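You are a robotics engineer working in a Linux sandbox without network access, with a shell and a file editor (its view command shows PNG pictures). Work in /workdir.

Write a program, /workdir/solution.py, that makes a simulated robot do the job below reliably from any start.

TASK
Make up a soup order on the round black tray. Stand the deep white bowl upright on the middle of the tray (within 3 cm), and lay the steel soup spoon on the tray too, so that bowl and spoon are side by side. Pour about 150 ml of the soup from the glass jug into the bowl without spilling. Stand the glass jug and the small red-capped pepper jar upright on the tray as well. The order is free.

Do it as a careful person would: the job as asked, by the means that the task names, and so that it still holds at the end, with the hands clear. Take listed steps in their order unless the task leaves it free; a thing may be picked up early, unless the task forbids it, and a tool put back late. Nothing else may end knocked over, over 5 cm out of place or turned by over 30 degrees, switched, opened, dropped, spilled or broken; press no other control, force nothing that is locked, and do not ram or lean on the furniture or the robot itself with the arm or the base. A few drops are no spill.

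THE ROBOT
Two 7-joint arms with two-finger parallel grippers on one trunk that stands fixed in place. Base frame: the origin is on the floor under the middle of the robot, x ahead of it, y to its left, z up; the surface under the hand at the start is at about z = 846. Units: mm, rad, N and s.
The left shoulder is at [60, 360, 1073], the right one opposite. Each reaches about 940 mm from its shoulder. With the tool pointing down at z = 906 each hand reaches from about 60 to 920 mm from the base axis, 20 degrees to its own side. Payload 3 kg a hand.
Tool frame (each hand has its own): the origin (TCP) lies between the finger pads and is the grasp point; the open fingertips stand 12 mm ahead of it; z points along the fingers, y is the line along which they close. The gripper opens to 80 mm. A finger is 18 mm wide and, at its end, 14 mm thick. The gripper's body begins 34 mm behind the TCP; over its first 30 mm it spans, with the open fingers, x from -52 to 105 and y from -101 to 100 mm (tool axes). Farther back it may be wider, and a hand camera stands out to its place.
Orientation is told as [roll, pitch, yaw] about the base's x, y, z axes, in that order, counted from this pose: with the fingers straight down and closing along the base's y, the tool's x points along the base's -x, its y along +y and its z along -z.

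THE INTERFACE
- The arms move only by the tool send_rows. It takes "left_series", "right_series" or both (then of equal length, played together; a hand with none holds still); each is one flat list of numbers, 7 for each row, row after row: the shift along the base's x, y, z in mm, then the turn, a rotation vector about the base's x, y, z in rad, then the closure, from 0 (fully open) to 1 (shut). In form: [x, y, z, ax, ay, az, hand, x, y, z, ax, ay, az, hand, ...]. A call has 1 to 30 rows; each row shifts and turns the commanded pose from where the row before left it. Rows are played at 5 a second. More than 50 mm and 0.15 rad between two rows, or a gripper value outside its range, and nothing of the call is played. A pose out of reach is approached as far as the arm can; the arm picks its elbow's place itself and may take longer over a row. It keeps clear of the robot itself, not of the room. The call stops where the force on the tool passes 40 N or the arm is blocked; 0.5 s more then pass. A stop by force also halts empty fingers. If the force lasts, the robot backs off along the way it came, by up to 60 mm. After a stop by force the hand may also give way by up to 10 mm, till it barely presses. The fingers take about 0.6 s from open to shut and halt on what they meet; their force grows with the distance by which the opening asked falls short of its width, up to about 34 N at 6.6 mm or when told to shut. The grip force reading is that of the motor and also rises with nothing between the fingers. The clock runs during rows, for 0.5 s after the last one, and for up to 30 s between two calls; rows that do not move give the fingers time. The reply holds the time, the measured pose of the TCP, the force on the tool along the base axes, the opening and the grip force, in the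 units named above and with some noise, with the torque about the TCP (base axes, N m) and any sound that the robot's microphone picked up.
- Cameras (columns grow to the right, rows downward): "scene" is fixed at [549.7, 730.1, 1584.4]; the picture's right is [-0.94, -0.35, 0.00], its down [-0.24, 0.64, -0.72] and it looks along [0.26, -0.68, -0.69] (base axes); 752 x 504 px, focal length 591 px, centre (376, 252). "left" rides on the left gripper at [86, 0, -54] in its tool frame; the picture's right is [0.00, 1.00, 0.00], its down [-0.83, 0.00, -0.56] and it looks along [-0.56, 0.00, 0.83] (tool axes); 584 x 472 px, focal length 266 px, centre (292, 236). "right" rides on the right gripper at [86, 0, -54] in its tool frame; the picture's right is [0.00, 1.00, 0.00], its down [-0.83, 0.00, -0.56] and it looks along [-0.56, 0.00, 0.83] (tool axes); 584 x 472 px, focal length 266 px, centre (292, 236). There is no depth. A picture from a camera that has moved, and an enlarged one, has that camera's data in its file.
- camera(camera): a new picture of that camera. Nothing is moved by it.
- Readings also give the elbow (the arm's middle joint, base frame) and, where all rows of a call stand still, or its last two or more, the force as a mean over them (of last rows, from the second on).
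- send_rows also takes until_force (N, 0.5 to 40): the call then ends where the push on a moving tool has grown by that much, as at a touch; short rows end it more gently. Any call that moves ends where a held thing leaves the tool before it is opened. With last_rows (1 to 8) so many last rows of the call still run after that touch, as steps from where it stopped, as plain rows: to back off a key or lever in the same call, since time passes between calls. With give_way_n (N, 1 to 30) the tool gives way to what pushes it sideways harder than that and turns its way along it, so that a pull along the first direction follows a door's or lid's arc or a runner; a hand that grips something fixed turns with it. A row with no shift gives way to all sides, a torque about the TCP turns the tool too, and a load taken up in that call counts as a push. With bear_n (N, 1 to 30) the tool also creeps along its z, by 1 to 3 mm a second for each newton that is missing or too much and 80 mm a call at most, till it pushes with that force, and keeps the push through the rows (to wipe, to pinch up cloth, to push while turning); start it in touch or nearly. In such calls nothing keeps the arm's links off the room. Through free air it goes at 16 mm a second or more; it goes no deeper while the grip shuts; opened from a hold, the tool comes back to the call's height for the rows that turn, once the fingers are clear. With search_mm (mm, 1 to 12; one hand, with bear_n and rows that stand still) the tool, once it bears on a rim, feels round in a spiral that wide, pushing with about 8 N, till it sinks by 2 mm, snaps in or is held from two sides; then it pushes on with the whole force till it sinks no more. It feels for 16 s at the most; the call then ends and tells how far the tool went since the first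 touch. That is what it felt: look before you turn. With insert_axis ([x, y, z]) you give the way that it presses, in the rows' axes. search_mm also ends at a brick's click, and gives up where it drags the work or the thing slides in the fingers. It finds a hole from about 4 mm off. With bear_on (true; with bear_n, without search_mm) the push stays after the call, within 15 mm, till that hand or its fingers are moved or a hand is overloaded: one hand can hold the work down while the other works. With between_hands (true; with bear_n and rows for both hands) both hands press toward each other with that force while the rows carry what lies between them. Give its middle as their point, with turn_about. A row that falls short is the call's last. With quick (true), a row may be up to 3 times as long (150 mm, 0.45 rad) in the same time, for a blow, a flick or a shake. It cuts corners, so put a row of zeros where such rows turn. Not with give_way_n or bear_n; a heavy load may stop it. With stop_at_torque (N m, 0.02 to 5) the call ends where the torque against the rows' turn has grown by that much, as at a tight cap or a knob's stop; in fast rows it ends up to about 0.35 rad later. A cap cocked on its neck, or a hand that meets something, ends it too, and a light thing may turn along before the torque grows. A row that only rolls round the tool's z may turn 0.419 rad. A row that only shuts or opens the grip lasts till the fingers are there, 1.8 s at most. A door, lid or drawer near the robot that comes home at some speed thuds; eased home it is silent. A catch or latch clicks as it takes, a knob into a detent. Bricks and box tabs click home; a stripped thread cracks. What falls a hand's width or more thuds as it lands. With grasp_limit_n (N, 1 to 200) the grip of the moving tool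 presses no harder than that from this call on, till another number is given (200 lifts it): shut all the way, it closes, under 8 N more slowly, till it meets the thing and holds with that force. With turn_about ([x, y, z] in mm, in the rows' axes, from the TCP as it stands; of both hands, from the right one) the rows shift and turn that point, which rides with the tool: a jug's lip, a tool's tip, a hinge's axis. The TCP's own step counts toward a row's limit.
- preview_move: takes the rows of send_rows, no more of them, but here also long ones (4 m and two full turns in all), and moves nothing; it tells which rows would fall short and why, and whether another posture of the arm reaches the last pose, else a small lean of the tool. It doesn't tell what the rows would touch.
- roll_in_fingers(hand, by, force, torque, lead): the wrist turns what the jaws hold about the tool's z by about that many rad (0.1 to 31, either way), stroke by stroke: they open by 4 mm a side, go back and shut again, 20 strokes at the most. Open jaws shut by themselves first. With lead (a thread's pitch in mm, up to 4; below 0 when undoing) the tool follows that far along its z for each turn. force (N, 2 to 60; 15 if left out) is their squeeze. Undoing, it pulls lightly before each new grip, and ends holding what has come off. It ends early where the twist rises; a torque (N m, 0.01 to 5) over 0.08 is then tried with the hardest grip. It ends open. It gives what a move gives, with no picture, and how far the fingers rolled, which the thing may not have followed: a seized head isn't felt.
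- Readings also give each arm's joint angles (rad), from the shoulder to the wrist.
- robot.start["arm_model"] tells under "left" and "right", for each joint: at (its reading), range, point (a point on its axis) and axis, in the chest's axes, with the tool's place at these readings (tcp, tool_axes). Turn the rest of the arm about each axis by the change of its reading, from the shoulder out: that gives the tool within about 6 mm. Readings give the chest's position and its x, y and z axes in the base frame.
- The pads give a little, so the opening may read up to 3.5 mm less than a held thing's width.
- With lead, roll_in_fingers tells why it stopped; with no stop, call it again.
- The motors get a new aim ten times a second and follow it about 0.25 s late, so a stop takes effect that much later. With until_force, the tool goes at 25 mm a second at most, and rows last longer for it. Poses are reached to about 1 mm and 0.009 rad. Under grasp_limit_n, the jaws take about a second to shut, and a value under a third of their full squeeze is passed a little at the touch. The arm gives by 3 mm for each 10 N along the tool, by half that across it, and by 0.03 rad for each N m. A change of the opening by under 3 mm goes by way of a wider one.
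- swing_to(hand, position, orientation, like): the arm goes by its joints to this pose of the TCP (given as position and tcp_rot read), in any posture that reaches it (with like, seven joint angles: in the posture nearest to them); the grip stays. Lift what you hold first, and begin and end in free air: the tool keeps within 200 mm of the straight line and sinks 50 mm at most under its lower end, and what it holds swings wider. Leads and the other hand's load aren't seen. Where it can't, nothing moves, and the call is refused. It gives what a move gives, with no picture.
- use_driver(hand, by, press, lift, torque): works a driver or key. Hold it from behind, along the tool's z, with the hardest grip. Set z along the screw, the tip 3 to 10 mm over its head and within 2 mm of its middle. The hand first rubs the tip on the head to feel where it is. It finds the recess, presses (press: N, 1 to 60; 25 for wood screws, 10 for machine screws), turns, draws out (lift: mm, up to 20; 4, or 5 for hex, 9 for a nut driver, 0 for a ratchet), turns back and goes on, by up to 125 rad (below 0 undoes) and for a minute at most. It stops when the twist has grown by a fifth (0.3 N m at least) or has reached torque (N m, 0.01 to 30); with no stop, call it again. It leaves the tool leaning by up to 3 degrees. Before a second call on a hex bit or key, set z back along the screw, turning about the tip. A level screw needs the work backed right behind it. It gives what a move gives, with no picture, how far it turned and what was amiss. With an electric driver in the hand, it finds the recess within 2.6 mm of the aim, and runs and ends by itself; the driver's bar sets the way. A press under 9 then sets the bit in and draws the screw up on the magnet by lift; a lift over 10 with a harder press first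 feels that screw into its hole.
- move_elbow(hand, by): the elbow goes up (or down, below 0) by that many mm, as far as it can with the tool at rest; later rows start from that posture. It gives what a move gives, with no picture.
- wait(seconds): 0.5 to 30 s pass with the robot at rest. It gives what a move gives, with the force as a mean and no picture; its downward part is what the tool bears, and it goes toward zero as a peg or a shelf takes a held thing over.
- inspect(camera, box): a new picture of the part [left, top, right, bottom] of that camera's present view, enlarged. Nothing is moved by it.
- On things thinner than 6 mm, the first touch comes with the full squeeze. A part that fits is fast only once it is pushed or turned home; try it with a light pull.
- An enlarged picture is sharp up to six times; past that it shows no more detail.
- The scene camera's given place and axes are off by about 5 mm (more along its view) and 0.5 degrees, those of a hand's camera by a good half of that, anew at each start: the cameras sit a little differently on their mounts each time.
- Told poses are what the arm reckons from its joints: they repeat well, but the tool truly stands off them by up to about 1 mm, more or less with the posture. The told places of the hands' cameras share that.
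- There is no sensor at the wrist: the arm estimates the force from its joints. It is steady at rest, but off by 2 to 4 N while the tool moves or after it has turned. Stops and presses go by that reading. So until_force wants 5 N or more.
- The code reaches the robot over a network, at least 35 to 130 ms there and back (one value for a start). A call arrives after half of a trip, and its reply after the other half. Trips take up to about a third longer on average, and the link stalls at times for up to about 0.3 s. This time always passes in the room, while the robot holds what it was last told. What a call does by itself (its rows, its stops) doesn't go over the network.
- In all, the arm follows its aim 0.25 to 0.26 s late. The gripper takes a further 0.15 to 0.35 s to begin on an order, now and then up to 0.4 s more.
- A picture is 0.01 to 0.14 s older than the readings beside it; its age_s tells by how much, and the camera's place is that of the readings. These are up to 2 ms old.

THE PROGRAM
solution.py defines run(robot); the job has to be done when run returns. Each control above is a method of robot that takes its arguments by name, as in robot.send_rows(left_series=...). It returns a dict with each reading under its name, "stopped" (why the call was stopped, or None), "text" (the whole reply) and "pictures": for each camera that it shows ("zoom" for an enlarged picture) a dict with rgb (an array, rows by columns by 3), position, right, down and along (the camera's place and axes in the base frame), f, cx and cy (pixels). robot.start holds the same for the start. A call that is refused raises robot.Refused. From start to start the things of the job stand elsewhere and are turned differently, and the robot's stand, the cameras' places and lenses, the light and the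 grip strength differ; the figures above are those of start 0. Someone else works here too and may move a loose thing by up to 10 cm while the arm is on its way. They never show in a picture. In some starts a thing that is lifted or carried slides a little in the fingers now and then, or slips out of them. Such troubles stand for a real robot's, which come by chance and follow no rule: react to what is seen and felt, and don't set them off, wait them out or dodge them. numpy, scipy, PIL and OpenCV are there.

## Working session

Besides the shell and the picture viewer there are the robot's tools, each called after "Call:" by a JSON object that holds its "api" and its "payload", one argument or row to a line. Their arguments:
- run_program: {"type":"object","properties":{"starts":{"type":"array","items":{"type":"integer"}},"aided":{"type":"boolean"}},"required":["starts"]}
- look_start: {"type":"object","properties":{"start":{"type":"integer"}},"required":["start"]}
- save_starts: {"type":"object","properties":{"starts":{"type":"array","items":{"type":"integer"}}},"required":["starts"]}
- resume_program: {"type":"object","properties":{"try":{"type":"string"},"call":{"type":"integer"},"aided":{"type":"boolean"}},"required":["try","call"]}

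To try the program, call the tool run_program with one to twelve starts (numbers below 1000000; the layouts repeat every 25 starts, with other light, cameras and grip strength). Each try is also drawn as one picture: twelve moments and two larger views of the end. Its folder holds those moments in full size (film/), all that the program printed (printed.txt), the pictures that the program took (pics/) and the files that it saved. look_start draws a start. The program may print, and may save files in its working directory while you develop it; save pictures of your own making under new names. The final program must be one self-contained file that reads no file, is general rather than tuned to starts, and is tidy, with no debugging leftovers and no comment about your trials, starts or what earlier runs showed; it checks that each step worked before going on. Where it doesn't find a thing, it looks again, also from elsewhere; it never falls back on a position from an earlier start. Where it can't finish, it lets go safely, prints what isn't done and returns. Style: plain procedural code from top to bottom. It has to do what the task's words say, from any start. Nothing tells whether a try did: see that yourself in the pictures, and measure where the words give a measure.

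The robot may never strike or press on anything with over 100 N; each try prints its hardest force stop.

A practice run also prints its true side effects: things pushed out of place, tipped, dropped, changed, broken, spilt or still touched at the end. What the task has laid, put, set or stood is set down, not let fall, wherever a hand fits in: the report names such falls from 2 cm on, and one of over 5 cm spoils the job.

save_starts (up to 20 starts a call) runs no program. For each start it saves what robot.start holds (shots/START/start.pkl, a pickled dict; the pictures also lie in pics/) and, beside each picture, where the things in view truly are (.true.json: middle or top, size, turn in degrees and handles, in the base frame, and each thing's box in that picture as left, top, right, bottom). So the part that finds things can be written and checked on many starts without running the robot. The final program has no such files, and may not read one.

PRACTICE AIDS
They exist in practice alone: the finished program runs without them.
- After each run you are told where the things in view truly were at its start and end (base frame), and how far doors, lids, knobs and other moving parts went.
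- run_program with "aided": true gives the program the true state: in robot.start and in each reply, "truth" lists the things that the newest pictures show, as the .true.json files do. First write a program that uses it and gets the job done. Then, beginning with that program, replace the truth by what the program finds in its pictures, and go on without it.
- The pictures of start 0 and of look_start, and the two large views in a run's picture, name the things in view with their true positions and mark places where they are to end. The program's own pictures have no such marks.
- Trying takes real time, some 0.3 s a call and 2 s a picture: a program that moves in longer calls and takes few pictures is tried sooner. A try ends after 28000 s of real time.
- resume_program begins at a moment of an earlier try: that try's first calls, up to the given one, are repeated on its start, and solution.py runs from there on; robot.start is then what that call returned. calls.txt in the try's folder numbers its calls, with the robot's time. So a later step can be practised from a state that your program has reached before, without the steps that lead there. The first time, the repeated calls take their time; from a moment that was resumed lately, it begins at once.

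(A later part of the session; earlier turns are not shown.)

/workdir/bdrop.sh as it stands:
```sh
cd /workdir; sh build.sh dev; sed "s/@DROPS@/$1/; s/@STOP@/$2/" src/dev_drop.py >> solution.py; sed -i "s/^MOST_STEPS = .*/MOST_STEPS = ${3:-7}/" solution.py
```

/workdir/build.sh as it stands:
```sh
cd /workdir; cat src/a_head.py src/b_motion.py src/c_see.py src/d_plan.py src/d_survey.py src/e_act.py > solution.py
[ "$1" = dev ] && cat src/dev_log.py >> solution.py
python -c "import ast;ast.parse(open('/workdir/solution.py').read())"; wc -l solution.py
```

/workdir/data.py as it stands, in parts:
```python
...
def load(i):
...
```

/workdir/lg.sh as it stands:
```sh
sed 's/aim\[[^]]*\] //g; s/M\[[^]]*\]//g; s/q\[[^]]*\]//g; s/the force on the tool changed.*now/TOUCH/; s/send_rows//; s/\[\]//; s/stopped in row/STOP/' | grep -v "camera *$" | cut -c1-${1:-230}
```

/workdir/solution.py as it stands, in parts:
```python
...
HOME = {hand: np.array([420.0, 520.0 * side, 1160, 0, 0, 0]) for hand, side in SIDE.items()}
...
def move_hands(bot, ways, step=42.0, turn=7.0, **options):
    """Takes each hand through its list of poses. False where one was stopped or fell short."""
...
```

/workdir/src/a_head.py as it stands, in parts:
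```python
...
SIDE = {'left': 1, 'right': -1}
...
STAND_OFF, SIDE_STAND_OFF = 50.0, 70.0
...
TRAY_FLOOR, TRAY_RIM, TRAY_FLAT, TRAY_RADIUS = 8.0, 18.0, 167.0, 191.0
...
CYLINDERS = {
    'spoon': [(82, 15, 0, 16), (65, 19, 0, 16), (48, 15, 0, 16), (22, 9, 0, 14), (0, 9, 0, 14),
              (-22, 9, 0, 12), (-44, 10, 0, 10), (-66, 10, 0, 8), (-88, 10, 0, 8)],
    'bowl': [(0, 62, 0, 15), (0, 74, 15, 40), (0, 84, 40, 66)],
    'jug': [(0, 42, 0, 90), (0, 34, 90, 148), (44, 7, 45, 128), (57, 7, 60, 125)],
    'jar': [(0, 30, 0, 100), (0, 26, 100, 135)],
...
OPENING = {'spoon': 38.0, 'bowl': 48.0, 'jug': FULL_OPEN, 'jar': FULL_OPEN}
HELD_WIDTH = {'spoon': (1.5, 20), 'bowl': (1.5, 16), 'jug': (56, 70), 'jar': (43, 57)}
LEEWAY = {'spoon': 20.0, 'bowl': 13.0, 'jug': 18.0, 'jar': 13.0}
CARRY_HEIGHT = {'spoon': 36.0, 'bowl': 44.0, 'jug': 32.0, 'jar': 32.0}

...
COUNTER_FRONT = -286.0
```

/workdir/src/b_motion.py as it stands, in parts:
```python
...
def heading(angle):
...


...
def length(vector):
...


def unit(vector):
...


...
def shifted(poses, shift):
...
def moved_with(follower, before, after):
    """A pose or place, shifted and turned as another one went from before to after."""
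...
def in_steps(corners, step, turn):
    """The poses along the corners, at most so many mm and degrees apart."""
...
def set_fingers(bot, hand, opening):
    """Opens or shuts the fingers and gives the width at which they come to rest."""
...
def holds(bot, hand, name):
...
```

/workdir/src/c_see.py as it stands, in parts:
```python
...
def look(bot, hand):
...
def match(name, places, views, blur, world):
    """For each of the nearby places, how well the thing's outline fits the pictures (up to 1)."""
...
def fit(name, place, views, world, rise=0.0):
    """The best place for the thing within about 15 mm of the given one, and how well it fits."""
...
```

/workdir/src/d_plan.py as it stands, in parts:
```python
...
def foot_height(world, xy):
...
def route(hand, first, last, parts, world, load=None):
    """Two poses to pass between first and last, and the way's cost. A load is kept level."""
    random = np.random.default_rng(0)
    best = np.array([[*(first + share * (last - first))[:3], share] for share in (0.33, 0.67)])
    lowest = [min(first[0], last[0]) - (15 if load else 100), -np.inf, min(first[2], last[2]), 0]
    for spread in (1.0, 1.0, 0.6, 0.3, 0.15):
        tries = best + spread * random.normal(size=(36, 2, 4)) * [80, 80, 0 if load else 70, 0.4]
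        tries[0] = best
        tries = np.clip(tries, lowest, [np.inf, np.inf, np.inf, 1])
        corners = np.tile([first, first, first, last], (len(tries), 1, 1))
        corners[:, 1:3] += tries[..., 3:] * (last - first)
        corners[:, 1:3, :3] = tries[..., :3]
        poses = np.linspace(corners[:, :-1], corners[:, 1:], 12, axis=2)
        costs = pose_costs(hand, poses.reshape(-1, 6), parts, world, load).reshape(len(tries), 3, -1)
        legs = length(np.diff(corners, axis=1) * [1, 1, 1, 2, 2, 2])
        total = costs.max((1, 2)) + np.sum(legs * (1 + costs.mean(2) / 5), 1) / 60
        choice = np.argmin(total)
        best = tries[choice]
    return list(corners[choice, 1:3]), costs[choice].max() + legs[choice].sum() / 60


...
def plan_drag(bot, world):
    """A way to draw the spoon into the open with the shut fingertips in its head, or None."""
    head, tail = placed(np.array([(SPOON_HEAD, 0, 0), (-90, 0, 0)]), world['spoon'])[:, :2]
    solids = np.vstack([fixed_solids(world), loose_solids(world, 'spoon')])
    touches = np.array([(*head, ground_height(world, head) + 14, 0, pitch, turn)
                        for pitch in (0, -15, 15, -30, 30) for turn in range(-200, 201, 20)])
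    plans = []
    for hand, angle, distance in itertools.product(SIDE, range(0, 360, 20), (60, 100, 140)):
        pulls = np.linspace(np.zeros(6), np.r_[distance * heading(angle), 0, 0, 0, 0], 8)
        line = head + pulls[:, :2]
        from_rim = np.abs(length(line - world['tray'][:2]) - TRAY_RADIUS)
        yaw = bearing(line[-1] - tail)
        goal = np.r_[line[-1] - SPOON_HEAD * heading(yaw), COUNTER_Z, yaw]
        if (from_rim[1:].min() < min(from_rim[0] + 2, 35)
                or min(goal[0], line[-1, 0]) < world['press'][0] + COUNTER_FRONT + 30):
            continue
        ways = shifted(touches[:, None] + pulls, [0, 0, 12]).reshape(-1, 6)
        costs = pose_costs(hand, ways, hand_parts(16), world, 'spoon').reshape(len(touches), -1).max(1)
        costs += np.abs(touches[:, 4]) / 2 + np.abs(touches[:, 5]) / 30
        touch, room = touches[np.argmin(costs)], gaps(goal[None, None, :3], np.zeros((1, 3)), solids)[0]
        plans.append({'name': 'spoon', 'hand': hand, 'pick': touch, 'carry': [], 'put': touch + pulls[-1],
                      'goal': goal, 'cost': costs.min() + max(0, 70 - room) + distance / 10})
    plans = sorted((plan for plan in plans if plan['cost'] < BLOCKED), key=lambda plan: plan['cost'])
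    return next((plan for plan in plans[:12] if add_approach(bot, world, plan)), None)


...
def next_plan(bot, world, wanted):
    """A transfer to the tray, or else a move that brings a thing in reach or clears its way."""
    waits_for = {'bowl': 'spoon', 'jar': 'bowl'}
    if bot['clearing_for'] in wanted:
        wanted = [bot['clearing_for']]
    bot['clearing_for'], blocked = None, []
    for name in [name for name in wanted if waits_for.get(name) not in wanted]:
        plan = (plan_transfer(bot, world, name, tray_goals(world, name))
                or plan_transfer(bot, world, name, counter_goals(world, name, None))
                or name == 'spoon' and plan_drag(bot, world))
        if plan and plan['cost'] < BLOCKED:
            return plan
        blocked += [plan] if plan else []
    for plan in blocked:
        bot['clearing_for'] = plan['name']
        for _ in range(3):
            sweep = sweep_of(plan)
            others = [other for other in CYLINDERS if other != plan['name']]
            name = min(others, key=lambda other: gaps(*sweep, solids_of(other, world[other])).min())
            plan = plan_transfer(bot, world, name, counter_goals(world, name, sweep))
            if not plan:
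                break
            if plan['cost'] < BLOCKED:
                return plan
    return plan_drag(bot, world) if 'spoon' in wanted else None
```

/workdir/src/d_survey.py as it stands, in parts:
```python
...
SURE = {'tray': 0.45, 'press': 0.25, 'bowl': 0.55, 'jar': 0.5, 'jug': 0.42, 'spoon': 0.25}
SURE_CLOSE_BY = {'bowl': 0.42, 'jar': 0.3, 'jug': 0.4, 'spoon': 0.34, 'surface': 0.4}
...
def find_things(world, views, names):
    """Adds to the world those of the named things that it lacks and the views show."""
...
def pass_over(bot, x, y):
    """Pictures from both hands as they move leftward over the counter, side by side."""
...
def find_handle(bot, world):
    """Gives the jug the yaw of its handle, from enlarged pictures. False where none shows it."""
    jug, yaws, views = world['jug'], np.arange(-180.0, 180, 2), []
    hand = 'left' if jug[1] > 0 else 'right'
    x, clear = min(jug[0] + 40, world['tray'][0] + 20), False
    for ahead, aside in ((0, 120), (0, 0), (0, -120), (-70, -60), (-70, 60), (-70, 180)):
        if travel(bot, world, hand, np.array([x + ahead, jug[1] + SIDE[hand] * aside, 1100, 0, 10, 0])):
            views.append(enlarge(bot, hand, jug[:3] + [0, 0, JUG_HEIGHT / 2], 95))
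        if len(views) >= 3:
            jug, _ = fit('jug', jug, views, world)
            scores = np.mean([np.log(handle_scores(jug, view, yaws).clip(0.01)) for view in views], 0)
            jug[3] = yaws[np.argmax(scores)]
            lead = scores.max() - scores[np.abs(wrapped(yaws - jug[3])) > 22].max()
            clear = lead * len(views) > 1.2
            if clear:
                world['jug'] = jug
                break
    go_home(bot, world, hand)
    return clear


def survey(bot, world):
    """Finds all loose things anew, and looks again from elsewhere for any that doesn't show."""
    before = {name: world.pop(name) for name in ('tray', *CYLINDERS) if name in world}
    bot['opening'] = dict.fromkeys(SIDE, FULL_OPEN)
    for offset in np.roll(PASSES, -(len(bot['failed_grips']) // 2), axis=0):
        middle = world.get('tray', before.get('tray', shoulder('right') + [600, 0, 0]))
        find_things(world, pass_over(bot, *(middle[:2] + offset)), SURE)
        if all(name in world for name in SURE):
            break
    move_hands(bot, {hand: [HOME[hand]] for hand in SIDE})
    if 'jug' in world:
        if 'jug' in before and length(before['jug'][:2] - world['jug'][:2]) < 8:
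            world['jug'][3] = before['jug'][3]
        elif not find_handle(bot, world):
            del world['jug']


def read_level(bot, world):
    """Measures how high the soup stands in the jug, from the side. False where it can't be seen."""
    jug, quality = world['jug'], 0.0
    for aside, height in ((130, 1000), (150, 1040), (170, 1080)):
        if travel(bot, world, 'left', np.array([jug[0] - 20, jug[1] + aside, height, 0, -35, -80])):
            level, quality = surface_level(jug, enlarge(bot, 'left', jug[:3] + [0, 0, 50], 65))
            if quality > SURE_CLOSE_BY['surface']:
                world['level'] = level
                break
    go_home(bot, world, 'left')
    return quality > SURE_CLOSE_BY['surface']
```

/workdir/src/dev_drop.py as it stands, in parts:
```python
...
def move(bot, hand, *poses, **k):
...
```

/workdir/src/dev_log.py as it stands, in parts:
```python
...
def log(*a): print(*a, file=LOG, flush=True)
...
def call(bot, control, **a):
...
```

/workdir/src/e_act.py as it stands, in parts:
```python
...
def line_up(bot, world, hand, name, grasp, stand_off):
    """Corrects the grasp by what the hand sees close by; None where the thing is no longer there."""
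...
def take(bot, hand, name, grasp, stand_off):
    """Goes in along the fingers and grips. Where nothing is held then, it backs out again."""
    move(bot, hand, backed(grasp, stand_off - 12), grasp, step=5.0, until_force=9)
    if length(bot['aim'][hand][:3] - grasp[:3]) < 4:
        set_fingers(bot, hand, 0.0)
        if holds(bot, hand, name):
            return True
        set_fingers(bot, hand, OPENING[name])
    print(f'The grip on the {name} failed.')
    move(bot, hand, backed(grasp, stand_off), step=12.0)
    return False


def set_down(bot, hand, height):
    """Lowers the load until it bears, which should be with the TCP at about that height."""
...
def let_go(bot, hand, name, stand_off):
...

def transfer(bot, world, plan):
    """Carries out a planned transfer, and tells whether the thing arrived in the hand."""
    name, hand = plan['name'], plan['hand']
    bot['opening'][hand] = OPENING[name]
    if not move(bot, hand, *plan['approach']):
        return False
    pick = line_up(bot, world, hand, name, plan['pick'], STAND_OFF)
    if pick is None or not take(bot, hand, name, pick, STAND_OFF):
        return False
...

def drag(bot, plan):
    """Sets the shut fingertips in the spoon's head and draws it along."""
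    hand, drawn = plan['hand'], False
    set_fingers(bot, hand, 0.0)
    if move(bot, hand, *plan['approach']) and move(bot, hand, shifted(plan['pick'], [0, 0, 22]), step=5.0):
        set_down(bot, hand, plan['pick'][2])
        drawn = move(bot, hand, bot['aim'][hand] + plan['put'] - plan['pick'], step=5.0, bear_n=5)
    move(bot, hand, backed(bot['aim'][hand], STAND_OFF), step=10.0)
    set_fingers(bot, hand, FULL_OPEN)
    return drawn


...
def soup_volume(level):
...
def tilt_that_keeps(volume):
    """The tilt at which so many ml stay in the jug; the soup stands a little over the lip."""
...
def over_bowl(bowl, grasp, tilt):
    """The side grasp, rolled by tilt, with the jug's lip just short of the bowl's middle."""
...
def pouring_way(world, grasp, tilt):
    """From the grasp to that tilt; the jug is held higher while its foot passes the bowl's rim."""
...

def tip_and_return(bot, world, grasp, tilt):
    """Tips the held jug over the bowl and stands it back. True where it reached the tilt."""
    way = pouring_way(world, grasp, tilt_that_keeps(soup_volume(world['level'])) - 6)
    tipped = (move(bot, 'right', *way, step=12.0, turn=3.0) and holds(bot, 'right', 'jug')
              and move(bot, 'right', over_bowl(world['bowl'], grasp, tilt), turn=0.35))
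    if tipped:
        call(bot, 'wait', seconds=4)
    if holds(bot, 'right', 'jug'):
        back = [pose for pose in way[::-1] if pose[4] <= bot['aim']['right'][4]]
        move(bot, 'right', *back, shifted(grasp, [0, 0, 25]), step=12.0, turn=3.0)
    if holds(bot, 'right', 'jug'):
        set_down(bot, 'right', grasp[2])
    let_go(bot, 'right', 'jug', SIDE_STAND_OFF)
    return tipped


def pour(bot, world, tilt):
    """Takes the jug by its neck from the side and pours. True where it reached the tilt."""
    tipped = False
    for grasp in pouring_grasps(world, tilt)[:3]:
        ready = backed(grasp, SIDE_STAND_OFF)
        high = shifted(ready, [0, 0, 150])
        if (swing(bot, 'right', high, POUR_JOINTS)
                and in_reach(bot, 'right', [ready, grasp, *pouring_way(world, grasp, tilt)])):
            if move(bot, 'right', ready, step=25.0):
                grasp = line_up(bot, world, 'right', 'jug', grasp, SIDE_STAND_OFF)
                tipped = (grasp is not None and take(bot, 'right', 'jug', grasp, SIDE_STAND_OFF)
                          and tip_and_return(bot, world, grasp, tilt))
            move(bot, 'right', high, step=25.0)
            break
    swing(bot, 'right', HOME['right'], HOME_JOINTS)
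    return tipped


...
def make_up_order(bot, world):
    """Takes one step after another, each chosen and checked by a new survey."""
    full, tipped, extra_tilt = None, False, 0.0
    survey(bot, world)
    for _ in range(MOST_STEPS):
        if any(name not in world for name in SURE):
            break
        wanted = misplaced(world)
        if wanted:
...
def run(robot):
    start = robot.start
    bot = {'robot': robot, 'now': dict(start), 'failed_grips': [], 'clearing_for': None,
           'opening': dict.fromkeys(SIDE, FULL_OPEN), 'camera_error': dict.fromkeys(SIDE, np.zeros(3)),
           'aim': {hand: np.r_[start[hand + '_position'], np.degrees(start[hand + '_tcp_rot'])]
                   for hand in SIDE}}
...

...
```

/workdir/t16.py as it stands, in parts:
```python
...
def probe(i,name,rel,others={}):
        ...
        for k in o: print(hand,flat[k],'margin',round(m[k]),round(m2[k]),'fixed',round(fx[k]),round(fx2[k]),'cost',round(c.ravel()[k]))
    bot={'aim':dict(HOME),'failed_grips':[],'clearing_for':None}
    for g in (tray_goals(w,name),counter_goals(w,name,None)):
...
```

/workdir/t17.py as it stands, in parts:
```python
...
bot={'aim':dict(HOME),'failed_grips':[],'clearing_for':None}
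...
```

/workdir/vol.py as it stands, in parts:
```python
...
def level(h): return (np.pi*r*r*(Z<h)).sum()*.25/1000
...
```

```bash
cd /workdir && grep -h "find_spoon" runs/015_*/log.txt runs/02*/log.txt | grep " 858\. " | grep -o "q0\.[0-9]*" | sort | uniq -c | tr '\n' ' '; cp -r src src_bak1; python - <<'E'
p='src/a_head.py'; s=open(p).read()
s=s.replace("HELD_WIDTH = {'spoon': (1.5, 20), 'bowl': (1.5, 16), 'jug': (56, 70), 'jar': (43, 57)}",
"""HELD_WIDTH = {'spoon': (4.5, 20), 'spoon on edge': (1, 4.5), 'bowl': (1.5, 16), 'jar': (43, 57),
              'jug': (56, 70), 'jug by its neck': (56, 63.9)}""")
s=s.replace("CARRY_HEIGHT = {'spoon': 36.0, 'bowl': 44.0, 'jug': 32.0, 'jar': 32.0}","CARRY_HEIGHT = {'spoon': 28.0, 'bowl': 40.0, 'jug': 33.0, 'jar': 32.0}")
open(p,'w').write(s)

p='src/d_plan.py'; s=open(p).read()
s=s.replace("""        legs = length(np.diff(corners""","""        if load:
            brink = np.maximum(0, world['press'][0] + COUNTER_FRONT + 50 - poses[..., 0])
            costs += brink / 2 * (length(poses[..., :2] - world['tray'][:2]) > TRAY_FLAT)
        legs = length(np.diff(corners""")
s=s.replace('''"""Two poses to pass between first and last, and the way's cost. A load is kept level."""''',
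'''"""Two poses to pass between first and last, and the way's cost.

    A load is kept at one height and away from the counter's edge.
    """''')
s=s.replace("""'cost': costs.min() + max(0, 70 - room) + distance / 10})""","""'cost': costs.min() + max(0, 70 - room) + distance / 10})""")
s=s.replace("""        costs += np.abs(touches[:, 4]) / 2 + np.abs(touches[:, 5]) / 30
""","""        costs += np.abs(touches[:, 4]) / 2 + np.abs(touches[:, 5]) / 30
        costs += 60 * (heading(angle) @ unit(head - tail)) ** 2 * bot['spoon_on_edge']
""")
s=s.replace("""    waits_for = {'bowl': 'spoon', 'jar': 'bowl'}
""","""    if bot['spoon_on_edge'] and 'spoon' in wanted:
        return plan_drag(bot, world)
    waits_for = {'bowl': 'spoon', 'jar': 'bowl'}
""")
s=s.replace("others = [other for other in CYLINDERS if other != plan['name']]","others = [other for other in CYLINDERS if other in world and other != plan['name']]")
s=s.replace('''"""A way to draw the spoon into the open with the shut fingertips in its head, or None."""''','''"""A way to draw the spoon into the open, or to lay it flat, with the fingertips; or None."""''')
open(p,'w').write(s)

p='src/e_act.py'; s=open(p).read()
s=s.replace("""            return True
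        set_fingers(bot, hand, OPENING[name])
""","""            return True
        bot['spoon_on_edge'] = name == 'spoon' and holds(bot, hand, 'spoon on edge')
        set_fingers(bot, hand, OPENING[name])
""")
a=s.index('def transfer'); b=s.index('def drag')
s=s[:a]+'''def carry(bot, world, plan, corners):
    """Takes the load along the corners; higher at the tray's rim, as it may have slid down."""
    way = in_steps(corners, 15.0, 5.0)
    feet = np.array([moved_with(world[plan['name']], plan['pick'], pose) for pose in way])
    way[1:, 2] += np.interp(length(feet[1:, :2] - world['tray'][:2]) - TRAY_RADIUS, [60, 100], [13, 0])
    return move(bot, plan['hand'], *way[1:]) and holds(bot, plan['hand'], plan['name'])


def transfer(bot, world, plan):
    """Carries out a planned transfer, and tells whether the thing arrived in the hand."""
    name, hand, lifted = plan['name'], plan['hand'], plan['carry'][0]
    bot['opening'][hand] = OPENING[name]
    if not move(bot, hand, *plan['approach']):
        return False
    pick = line_up(bot, world, hand, name, plan['pick'], STAND_OFF)
    if pick is None or not take(bot, hand, name, pick, STAND_OFF):
        return False
    arrived = (move(bot, hand, shifted(pick, [0, 0, 3]), lifted, step=8.0) and holds(bot, hand, name)
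               and carry(bot, world, plan, plan['carry']))
    if arrived and name == 'bowl':
        # Pinched by its rim, the bowl may have swung aside.
        world['lean'] = np.zeros(3)
        seen, quality = fit(name, moved_with(world[name], pick, bot['aim'][hand]), [look(bot, hand)],
                            world, rise=2)
        if quality > SURE[name]:
            move(bot, hand, shifted(bot['aim'][hand], (plan['goal'] - seen)[:3] * [1, 1, 0]), step=8.0)
    if not arrived:
        print(f'The {name} did not arrive.')
        if holds(bot, hand, name):
            between, _ = route(hand, bot['aim'][hand], lifted, plan['parts'], world, name)
            carry(bot, world, plan, [bot['aim'][hand], *between, lifted])
    if holds(bot, hand, name):
        set_down(bot, hand, (plan['put'] if arrived else pick)[2])
    world[name] = moved_with(world[name], pick, bot['aim'][hand])
    world[name][2] = foot_height(world, world[name][:2])
    let_go(bot, hand, name, STAND_OFF)
    return arrived


'''+s[b:]
s=s.replace("""    if move(bot, hand, *plan['approach']) and move(bot, hand, shifted(plan['pick'], [0, 0, 22]), step=5.0):
""","""    if move(bot, hand, *plan['approach']) and move(bot, hand, shifted(plan['pick'], [0, 0, 43]), step=8.0):
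""").replace("""    hand, drawn = plan['hand'], False
""","""    hand, drawn, bot['spoon_on_edge'] = plan['hand'], False, False
""").replace("Sets the shut fingertips in the spoon's head","Sets the shut fingertips on the spoon's head")
a=s.index('def tip_and_return'); b=s.index('def pour(')
s=s[:a]+'''def tip_and_return(bot, world, grasp, tilt):
    """Tips the held jug over the bowl and stands it back. True where it reached the tilt."""
    brimming, back, tipped = tilt_that_keeps(soup_volume(world['level'])) - 6, [], False
    for pose in [shifted(grasp, [0, 0, 25]), *pouring_way(world, grasp, brimming)]:
        if not (move(bot, 'right', pose, step=8.0, turn=3.0) and holds(bot, 'right', 'jug by its neck')):
            print('The jug did not arrive over the bowl.')
            break
        back.insert(0, pose)
    else:
        tipped = move(bot, 'right', over_bowl(world['bowl'], grasp, tilt), turn=0.35)
        call(bot, 'wait', seconds=4)
    if holds(bot, 'right', 'jug') and back:
        # Where the jug has slid in the fingers, its foot needs more room.
        higher = [0, 0, 0 if holds(bot, 'right', 'jug by its neck') else 20]
        move(bot, 'right', *shifted([bot['aim']['right'], *back], higher), step=12.0, turn=3.0)
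    if holds(bot, 'right', 'jug'):
        set_down(bot, 'right', grasp[2])
    let_go(bot, 'right', 'jug', SIDE_STAND_OFF)
    return tipped


'''+s[b:]
s=s.replace("'failed_grips': [], 'clearing_for': None,\n","'failed_grips': [], 'clearing_for': None,\n           'spoon_on_edge': False,\n")
s=s.replace("""        if any(name not in world for name in SURE):
            break
""","""        # An unseen spoon is in nobody's way; any other unseen thing might be.
        if any(name not in world for name in SURE if name != 'spoon'):
            break
""")
open(p,'w').write(s)
open('src/dev_resume.py','w').write('''

# ---- dev: resume
_run0 = run
def run(robot):
    class R:
        def __getattr__(s, k): return getattr(robot, k)
    r = R(); st = dict(robot.send_rows(left_series=[0]*7, right_series=[0]*7))
    st['pictures'] = {h: robot.camera(camera=h)['pictures'][h] for h in SIDE}
    r.start = st
    _run0(r)
''')
E
(python tplan.py 0 1 2 3 4 5 6 7 8 9 10 11 12 > /tmp/a.txt & python tplan.py 13 14 15 16 17 18 19 20 21 22 23 24 > /tmp/b.txt; wait); cat /tmp/a.txt /tmp/b.txt | sed 's/ \[[^]]*\]>-\?[0-9]*//g' | cut -c1-170; python tplan.py 20 | grep -A7 "^jug"
```

```text
      1 q0.22       1 q0.23       1 q0.28       1 q0.44       2 q0.50       2 q0.51       4 q0.52       4 q0.53       9 q0.54      11 q0.55       9 q0.56       9 q0.57       7 q0.58      16 q0.59      14 q0.60       9 q0.61       2 q0.62       3 q0.63       1 q0.64       3 q0.65       2 q0.66       3 q0.67       4 q0.68       2 q0.69       2 q0.70       1 q0.71 Traceback (most recent call last):
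Traceback (most recent call last):
  File "/workdir/tplan.py", line 32, in <module>
    t=time.time(); s=sim(W[i],len(sys.argv)==2); print(i,'%.0fs'%(time.time()-t),s,flush=True)
                     ~~~^^^^^^^^^^^^^^^^^^^^^^^
  File "/workdir/tplan.py", line 18, in sim
    p=next_plan(bot,w,wanted)
  File "<string>", line 537, in next_plan
KeyError: 'spoon_on_edge'
  File "/workdir/tplan.py", line 32, in <module>
    t=time.time(); s=sim(W[i],len(sys.argv)==2); print(i,'%.0fs'%(time.time()-t),s,flush=True)
                     ~~~^^^^^^^^^^^^^^^^^^^^^^^
  File "/workdir/tplan.py", line 18, in sim
    p=next_plan(bot,w,wanted)
  File "<string>", line 537, in next_plan
KeyError: 'spoon_on_edge'
Traceback (most recent call last):
  File "/workdir/tplan.py", line 32, in <module>
    t=time.time(); s=sim(W[i],len(sys.argv)==2); print(i,'%.0fs'%(time.time()-t),s,flush=True)
                     ~~~^^^^^^^^^^^^^^^^^^^^^^^
  File "/workdir/tplan.py", line 18, in sim
    p=next_plan(bot,w,wanted)
  File "<string>", line 537, in next_plan
KeyError: 'spoon_on_edge'
```

```bash
cd /workdir && python - <<'E'
p='src/a_head.py'; s=open(p).read()
s=s.replace("{'spoon': (4.5, 20), 'spoon on edge': (1, 4.5),","{'spoon': (1.5, 20), 'spoon on edge': (1.5, 4.5),")
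open(p,'w').write(s)
p='src/e_act.py'; s=open(p).read()
s=s.replace("""        if holds(bot, hand, name):
            return True
        bot['spoon_on_edge'] = name == 'spoon' and holds(bot, hand, 'spoon on edge')
""","""        bot['spoon_on_edge'] = name == 'spoon' and holds(bot, hand, 'spoon on edge')
        if holds(bot, hand, name) and not bot['spoon_on_edge']:
            return True
""")
open(p,'w').write(s)
E
sed -i "s/'clearing_for':None}/'clearing_for':None,'spoon_on_edge':False}/" tplan.py t16.py t17.py
(python tplan.py 0 1 2 3 4 5 6 7 8 9 10 11 12 > /tmp/a.txt & python tplan.py 13 14 15 16 17 18 19 20 21 22 23 24 > /tmp/b.txt; wait); cat /tmp/a.txt /tmp/b.txt | sed 's/ \[[^]]*\]>-\?[0-9]*//g; s/POUR.*//' | cut -c1-170; for i in 20 9 ; do python tplan.py $i | grep -A7 "^jug" | tail -5|head -4; done
```

```text
0 3s  | spoon r c22 | bowl l c5 | jug l c23 | jar l c32 
1 7s  | jug l c14 | spoon r c40 | bowl r c18 | jar l c11 
2 4s  | spoon r c36 | bowl r c9 | jug l c32 | jar r c7 
3 2s  | spoon r c16 | bowl l c6 | jug l c21 | jar l c10 
4 2s  | spoon r c39 | bowl l c6 | jug l c16 | jar l c13 
5 2s  | spoon r c14 | bowl l c27 | jug l c22 | jar l c9 
6 5s  | spoon r c44 | bowl r c6 | jug l c46 | jar r c6 
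7 2s  | spoon r c17 | bowl r c6 | jug l c19 | jar l c8 
8 3s  | spoon r c71 | bowl l c9 | jug l c24 | jar r c19 
9 3s  | spoon r c19 | bowl l c6 | jug l c25 | jar l c12 
10 3s  | spoon r c17 | bowl l c7 | jug l c20 | jar l c11 
11 3s  | spoon r c20 | bowl l c6 | jug l c23 | jar l c35 
12 6s  | spoon r c15 | bowl l c6 | jar r c21 | jug l c28 
13 3s  | spoon r c20 | bowl l c5 | jug l c16 | jar l c18 
14 4s  | spoon r c16 | bowl l c6 | jug l c30 | jar l c23 
15 2s  | spoon r c25 | bowl l c31 | jug l c17 | jar l c8 
16 2s  | spoon r c19 | bowl l c6 | jug l c18 | jar l c11 
17 3s  | spoon r c27 | bowl l c8 | jug l c24 | jar l c14 
18 2s  | spoon l c26 | bowl l c5 | jug l c23 | jar l c15 
19 3s  | spoon r c15 | bowl l c6 | jug l c20 | jar l c41 
20 2s  | spoon r c20 | bowl l c6 | jug l c21 | jar l c12 
21 3s  | spoon r c17 | bowl r c5 | jug r c22 | jar r c32 
22 3s  | spoon r c15 | bowl r c7 | jug r c19 | jar r c29 
23 3s  | spoon r c17 | bowl r c6 | jug r c27 | jar l c34 
24 5s  | spoon r c19 | bowl l c6 | jug l c45 | jar r c16 
 [ 630.  200. 1016.    0.    0.  -90.]
 [ 618.   59. 1016.    0.    0.  -74.]
 [ 643.   24. 1016.    0.    0.  -47.]
 [ 561. -187. 1016.    0.    0.   49.]]
 [ 573.  381. 1016.    0.    0.  -74.]
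 [ 628.  105. 1016.    0.    0.  -92.]
 [ 647.   30. 1016.    0.    0.  -99.]
 [ 561. -187. 1016.    0.    0. -131.]]
```

```bash
cd /workdir && sh bdrop.sh "{}" "'spoon'" 5; cat src/dev_resume.py >> solution.py
```

```text
1232 solution.py
```

Call:
{"api": "resume_program", "payload": {
  "try": "020_start88",
  "call": 29,
  "aided": true
}}

```text
start 88: the program ran to its end; ended at 174 s after 66 calls; force stops 0; side effects: none; picture: runs/022_start88/film.png
truly, at the start (base frame, mm): deep bowl middle [855.0, 104.0, 883.0], turned -90.0 degrees; round serving tray middle [670.0, -155.0, 859.0], turned -90.0 degrees; soup spoon middle [623.0, 127.0, 858.0], turned -150.0 degrees; small glass jug middle [598.0, 320.0, 924.0], turned 67.0 degrees; spice jar middle [939.0, 272.0, 917.0], turned 113.0 degrees; sandwich press switch middle [699.0, 390.0, 878.0], turned to -7.0 degrees (shut -7.0, open 7.0); sandwich press plate middle [813.0, 500.0, 943.0], turned to -0.0 degrees (shut 0.0, open 100.0); sandwich press middle [836.0, 500.0, 884.0], turned -90.0 degrees; oblong plate middle [971.0, -150.0, 1053.0], turned -89.0 degrees; oblong plate middle [973.0, -147.0, 1042.0], turned -89.0 degrees; oblong plate middle [973.0, -150.0, 1032.0], turned -89.0 degrees; oblong plate middle [973.0, -147.0, 1021.0], turned -91.0 degrees; oblong plate middle [970.0, -149.0, 1010.0], turned -91.0 degrees
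truly, at the end (base frame, mm): deep bowl middle [855.0, 104.0, 883.0], turned -90.0 degrees; round serving tray middle [672.0, -158.0, 859.0], turned -91.0 degrees; soup spoon middle [673.0, -279.0, 867.0], turned 0.0 degrees; small glass jug middle [598.0, 320.0, 924.0], turned 67.0 degrees; spice jar middle [939.0, 272.0, 917.0], turned 113.0 degrees; oblong plate middle [971.0, -148.0, 916.0], turned -91.0 degrees; oblong plate middle [972.0, -148.0, 937.0], turned -92.0 degrees; oblong plate middle [972.0, -149.0, 905.0], turned -91.0 degrees; oblong plate middle [973.0, -150.0, 926.0], turned -91.0 degrees; oblong plate middle [972.0, -150.0, 895.0], turned -91.0 degrees; oblong plate middle [973.0, -147.0, 947.0], turned -90.0 degrees; oblong plate middle [973.0, -148.0, 958.0], turned -90.0 degrees; oblong plate middle [973.0, -149.0, 968.0], turned -90.0 degrees; oblong plate middle [973.0, -148.0, 979.0], turned -91.0 degrees; oblong plate middle [970.0, -149.0, 864.0], turned -91.0 degrees; oblong plate middle [974.0, -148.0, 885.0], turned -90.0 degrees
truly, parts that move: sandwich press switch turns from -7 (shut) to 7 (open) degrees: -7 at the start, -7 to -7 on the way, -7 at the end; sandwich press plate turns from 0 (shut) to 100 (open) degrees: -0 at the start, -0 to -0 on the way, -0 at the end; fridge counter cutlery drawer slides from 0 (shut) to 344 (open) mm: 0 at the start, 0 to 0 on the way, 0 at the end; dishwasher power button slides from 0 (shut) to 4 (open) mm: -0 at the start, -0 to -0 on the way, -0 at the end; dishwasher start button slides from 0 (shut) to 4 (open) mm: -0 at the start, -0 to -0 on the way, -0 at the end
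The grip on the spoon failed.
```

```bash
cd /workdir && cat runs/022_start88/log.txt | sh lg.sh 200 | grep -E "spoon|DRAG|STOP|FAILED|tray\[| w[0-9]\.[0-9] " | head -40; python - <<'E'
import pickle,numpy as np,cv2
O=pickle.load(open('/workdir/runs/022_start88/out.pkl','rb'))
k=[k for k in O if 'line_up' in k]; print(k)
cv2.imwrite('/workdir/v/fd.png',np.hstack([O[k[1]]['rgb'],O[k[-1]]['rgb']])[...,::-1])
E
```

```text
# find_spoon spoon [618.9  79.3 850.  225.8] q0.34 err[-3.1  1.3  6.   1.8]
# next_plan ['spoon', 'bowl', 'jug', 'jar'] spoon right c24 [621.6  82.2 865.    0.    0.   45.8] [ 667.9 -277.1  858.     0. ] 
# fit line_up spoon [622.6  81.4 850.  226.4] d[3.8 2.1 0.  0.7] q0.44 err[0.6 3.4 6.  2.4]
# fit line_up spoon [620.4  78.4 850.  225.5] d[-1.  -1.8  0.  -0.9] q0.40 err[-1.6  0.4  6.   1.5]
83.0  r [623.3, 81.2, 864.6] w2.8 F[0.6, -0.6, -0.1]      tray[672.0, -158.0, 859.0] y-91.0 t0 f850.0 spoon[625.0, 77.0, 870.0] y-127.0 t90 f843.0
84.1  r [623.3, 81.2, 864.7] w37.6 F[1.0, -1.1, -0.9]      spoon[615.0, 84.0, 859.0] y-132.0 t177 f845.0
# find_spoon spoon [612.6  82.5 850.  228.9] q0.33 err[-2.4 -1.5  5.   0.9]
# next_plan ['spoon', 'bowl', 'jug', 'jar'] spoon left c54 [571.2  35.  864.    0.    0.  -60. ] [ 635.1  127.4  850.  -148.1] DRAG
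108.6  l [420.1, 521.4, 1159.9] w0.0 F[-0.8, -2.0, 0.7]     
112.3  l [570.9, 35.2, 913.9] w0.0 F[-2.5, 0.6, 2.5]     
113.3  l [571.2, 35.1, 907.6] w0.0 F[-2.5, -0.9, 3.0]     
117.2  l [571.6, 34.9, 875.6] w0.0 F[0.6, 0.3, 0.0]   STOP 17 (left hand): TOUCH l  
120.3  l [582.5, 92.7, 875.5] w0.0 F[0.5, -1.4, 3.3]      spoon[626.0, 141.0, 859.0] y-132.0 t177 f845.0
122.1  l [581.9, 95.3, 923.4] w0.0 F[-0.5, -0.1, -1.8]     
# find_spoon spoon [613.2 142.6 850.  223.9] q0.35 err[-12.8   0.6   5.   -4.1]
# next_plan ['spoon', 'bowl', 'jug', 'jar'] spoon right c20 [607.5 137.1 865.    0.    0.   43.9] [ 670.6 -279.9  858.     0. ] 
# fit line_up spoon [623.7 139.4 850.  227.2] d[10.5 -3.2  0.   3.4] q0.71 err[-2.3 -2.6  5.  -0.8]
# fit line_up spoon [624.1 139.5 850.  228. ] d[1.9 1.6 0.  0.8] q0.71 err[-1.9 -2.5  5.   0. ]
155.6  r [617.1, 132.2, 864.7] w6.4 F[0.9, -1.8, -0.2]      spoon[622.0, 138.0, 859.0] y-132.0 t177 f845.0
157.3  r [607.9, 137.1, 892.7] w6.4 F[0.0, -0.3, -1.4]      spoon[613.0, 143.0, 887.0] y-136.0 t176 f871.0
161.9  r [667.9, -132.3, 906.0] w6.4 F[-0.5, 0.3, 0.7]      spoon[669.0, -125.0, 900.0] y-96.0 t175 f884.0
166.4  r [677.9, -280.7, 906.2] w6.4 F[-1.2, -3.0, -0.7]      spoon[671.0, -280.0, 900.0] y0.0 t175 f884.0
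170.4  r [679.0, -279.9, 872.8] w6.4 F[-0.6, -0.4, 1.5]   STOP 17 (right hand): TOUCH    spoon[672.0, -279.0, 867.0] y0.0 t177 f854.0
['014line_up', '015line_up', '024line_up', '025line_up']
```

View /workdir/v/fd.png

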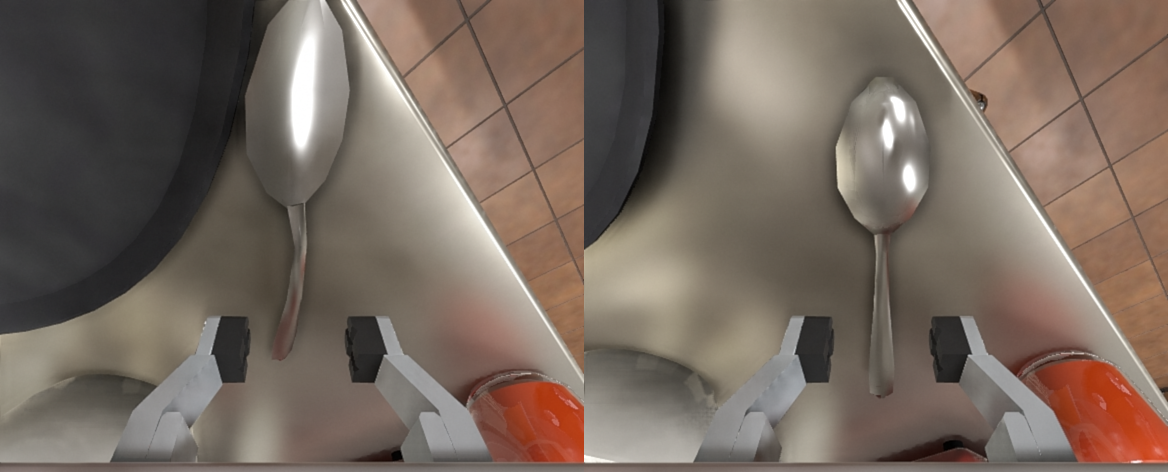

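```bash
cd /workdir && cat > mov.py <<'E'
import sys,glob,re,numpy as np
for d in sorted(glob.glob('/workdir/runs/0*')):
    if int(d.split('/')[-1][:3])<int(sys.argv[1]): continue
    try: L=open(d+'/log.txt').read().split('\n')
    except: continue
    P={}; tgt=None; gripped=False
    for l in L:
        m=re.match(r"# next_\w+ \[.*?\] (\w+)",l)
        if m: tgt=m[1]; gripped=False
        if l.startswith('# surface'): tgt='jug'; gripped=False
        m=re.search(r" w([\d.]+) ",l)
        if m and (float(m[1])<30 or 49<float(m[1])<70): gripped=True
        m=re.match(r"# find\w* (\w*) ?\[(.*?)\] q([\d.]+)",l)
        if m:
            n=m[1] or 'spoon'; p=np.array(list(map(float,m[2].split())))
            if n in P and np.linalg.norm(p[:2]-P[n][:2])>12 and not (gripped and n==tgt): print(d.split('/')[-1],'target',tgt,'moved',n,P[n][:2].round(),(p-P[n]).round(),m[3])
            P[n]=p
E
python mov.py 13
```

```text
014_start75 target jug moved jar [874. 585.] [  -4. -210.    0.    0.] 0.35
014_start75 target jug moved jar [869. 376.] [-148.  226.    0.    0.] 0.30
014_start75 target jug moved jar [722. 602.] [ 150. -213.    0.    0.] 0.33
015_start78 target spoon moved spoon [621.  65.] [52. 65.  0. -8.] 0.34
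015_start79 target spoon moved tray [ 668. -254.] [ -7. -55.   0.   0.] 0.85
015_start79 target spoon moved spoon [ 644. -124.] [ 266. -300.    0.  335.] 0.35
015_start79 target jug moved spoon [ 909. -423.] [-266.  299.    0. -334.] 0.33
015_start79 target spoon moved tray [ 661. -309.] [  17. -339.    0.    0.] 0.53
015_start79 target spoon moved jug [ 554. -238.] [  17. -325.    0.    0.] 0.58
015_start79 target spoon moved jar [820. 176.] [-240. -800.    8.    0.] 0.40
015_start84 target spoon moved spoon [595. 133.] [ 34. -50.   0.   1.] 0.52
016_start14 target bowl moved bowl [853.  57.] [82. 32.  0.  0.] 0.86
016_start20 target jug moved bowl [ 931. -333.] [-166.  235.    0.    0.] 0.31
016_start20 target jug moved bowl [769. -90.] [ 162. -241.    0.    0.] 0.30
016_start20 target jar moved bowl [ 931. -330.] [-181.  105.    8.    0.] 0.80
018_start13 target spoon moved spoon [620. 126.] [42. 52.  0. -6.] 0.35
019_start7 target spoon moved spoon [623.  55.] [77. 49.  0. -5.] 0.38
020_start88 target bowl moved spoon [ 678. -284.] [ 107.  -38.    1. -189.] 0.23
020_start88 target bowl moved spoon [ 785. -322.] [-138.   45.   -1.  170.] 0.23
020_start88 target bowl moved spoon [ 647. -277.] [  26.    4.    0. -352.] 0.22
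020_start89 target bowl moved bowl [854.  57.] [-65.  18.   0.   0.] 0.94
020_start90 target spoon moved spoon [735.  88.] [53. -8.  0.  6.] 0.39
020_start93 target spoon moved spoon [598. 264.] [ 59. -38.   0.   7.] 0.37
020_start95 target jug moved tray [ 670. -255.] [ 19. -40.   0.   0.] 0.86
020_start95 target jug moved bowl [ 680. -258.] [ 20. -38.   0.   0.] 0.98
020_start95 target jug moved spoon [ 683. -379.] [ 26. -38.   0.   3.] 0.44
020_start99 target spoon moved spoon [626.  52.] [ 13. -71.   0.  31.] 0.38
```

```bash
cd /workdir && python - <<'E'
p='src/d_survey.py'; s=open(p).read()
a=s.index("        find_things(world, pass_over(bot"); b=s.index('def read_level')
s=s[:a]+'''        seeking_jug = 'jug' not in world
        find_things(world, pass_over(bot, *(middle[:2] + offset)), SURE)
        move_hands(bot, {hand: [HOME[hand]] for hand in SIDE})
        if seeking_jug and 'jug' in world:
            if 'jug' in before and length(before['jug'][:2] - world['jug'][:2]) < 8:
                world['jug'][3] = before['jug'][3]
            elif not find_handle(bot, world):
                del world['jug']
        if all(name in world for name in SURE):
            break


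'''+s[b:]
s=s.replace("""            jug, _ = fit('jug', jug, views, world)
""","""            jug, quality = fit('jug', jug, views, world)
""").replace("clear = lead * len(views) > 1.2","clear = quality > SURE_CLOSE_BY['jug'] and lead * len(views) > 1.2")
open(p,'w').write(s)
E
grep -h "fit find_handle" runs/015_*/log.txt runs/01[89]*/log.txt runs/02*/log.txt | grep -o "q0\.[0-9]*" | sort | uniq -c | head -5 | tr '\n' ' '
cat > undef.py <<'E'
import ast,builtins,symtable
src=open('/workdir/solution.py').read(); top=symtable.symtable(src,'s','exec')
G={s.get_name() for s in top.get_symbols() if s.is_assigned() or s.is_imported() or s.is_namespace()}; used=set()
def walk(t):
    for s in t.get_symbols():
        if s.is_referenced() and (s.is_global() or t is top):
            used.add(s.get_name())
            if s.get_name() not in G and not hasattr(builtins,s.get_name()): print('undefined',s.get_name(),t.get_name())
        if t is not top and s.is_local() and not s.is_referenced() and s.get_name() not in('_','.0') and not any(s.get_name() in c.get_identifiers() for c in t.get_children()): print('unused',s.get_name(),t.get_name())
    for c in t.get_children(): walk(c)
walk(top); print('unused globals',G-used); print('long lines',sum(len(l)>100 for l in src.split('\n')), max(map(len,src.split('\n'))))
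E
sh build.sh; python undef.py; sh build.sh dev
```

```text
      2 q0.57       1 q0.58       2 q0.62       4 q0.63       5 q0.64 1186 solution.py
unused step move_hands
unused turn move_hands
unused part move_hands
unused half make_view
unused side make_view
unused span climb
unused place solids_of
unused world loose_solids
unused but loose_solids
unused opening hand_parts
unused jug tray_goals
unused waits_for next_plan
unused globals {'run'}
long lines 27 107
1233 solution.py
```

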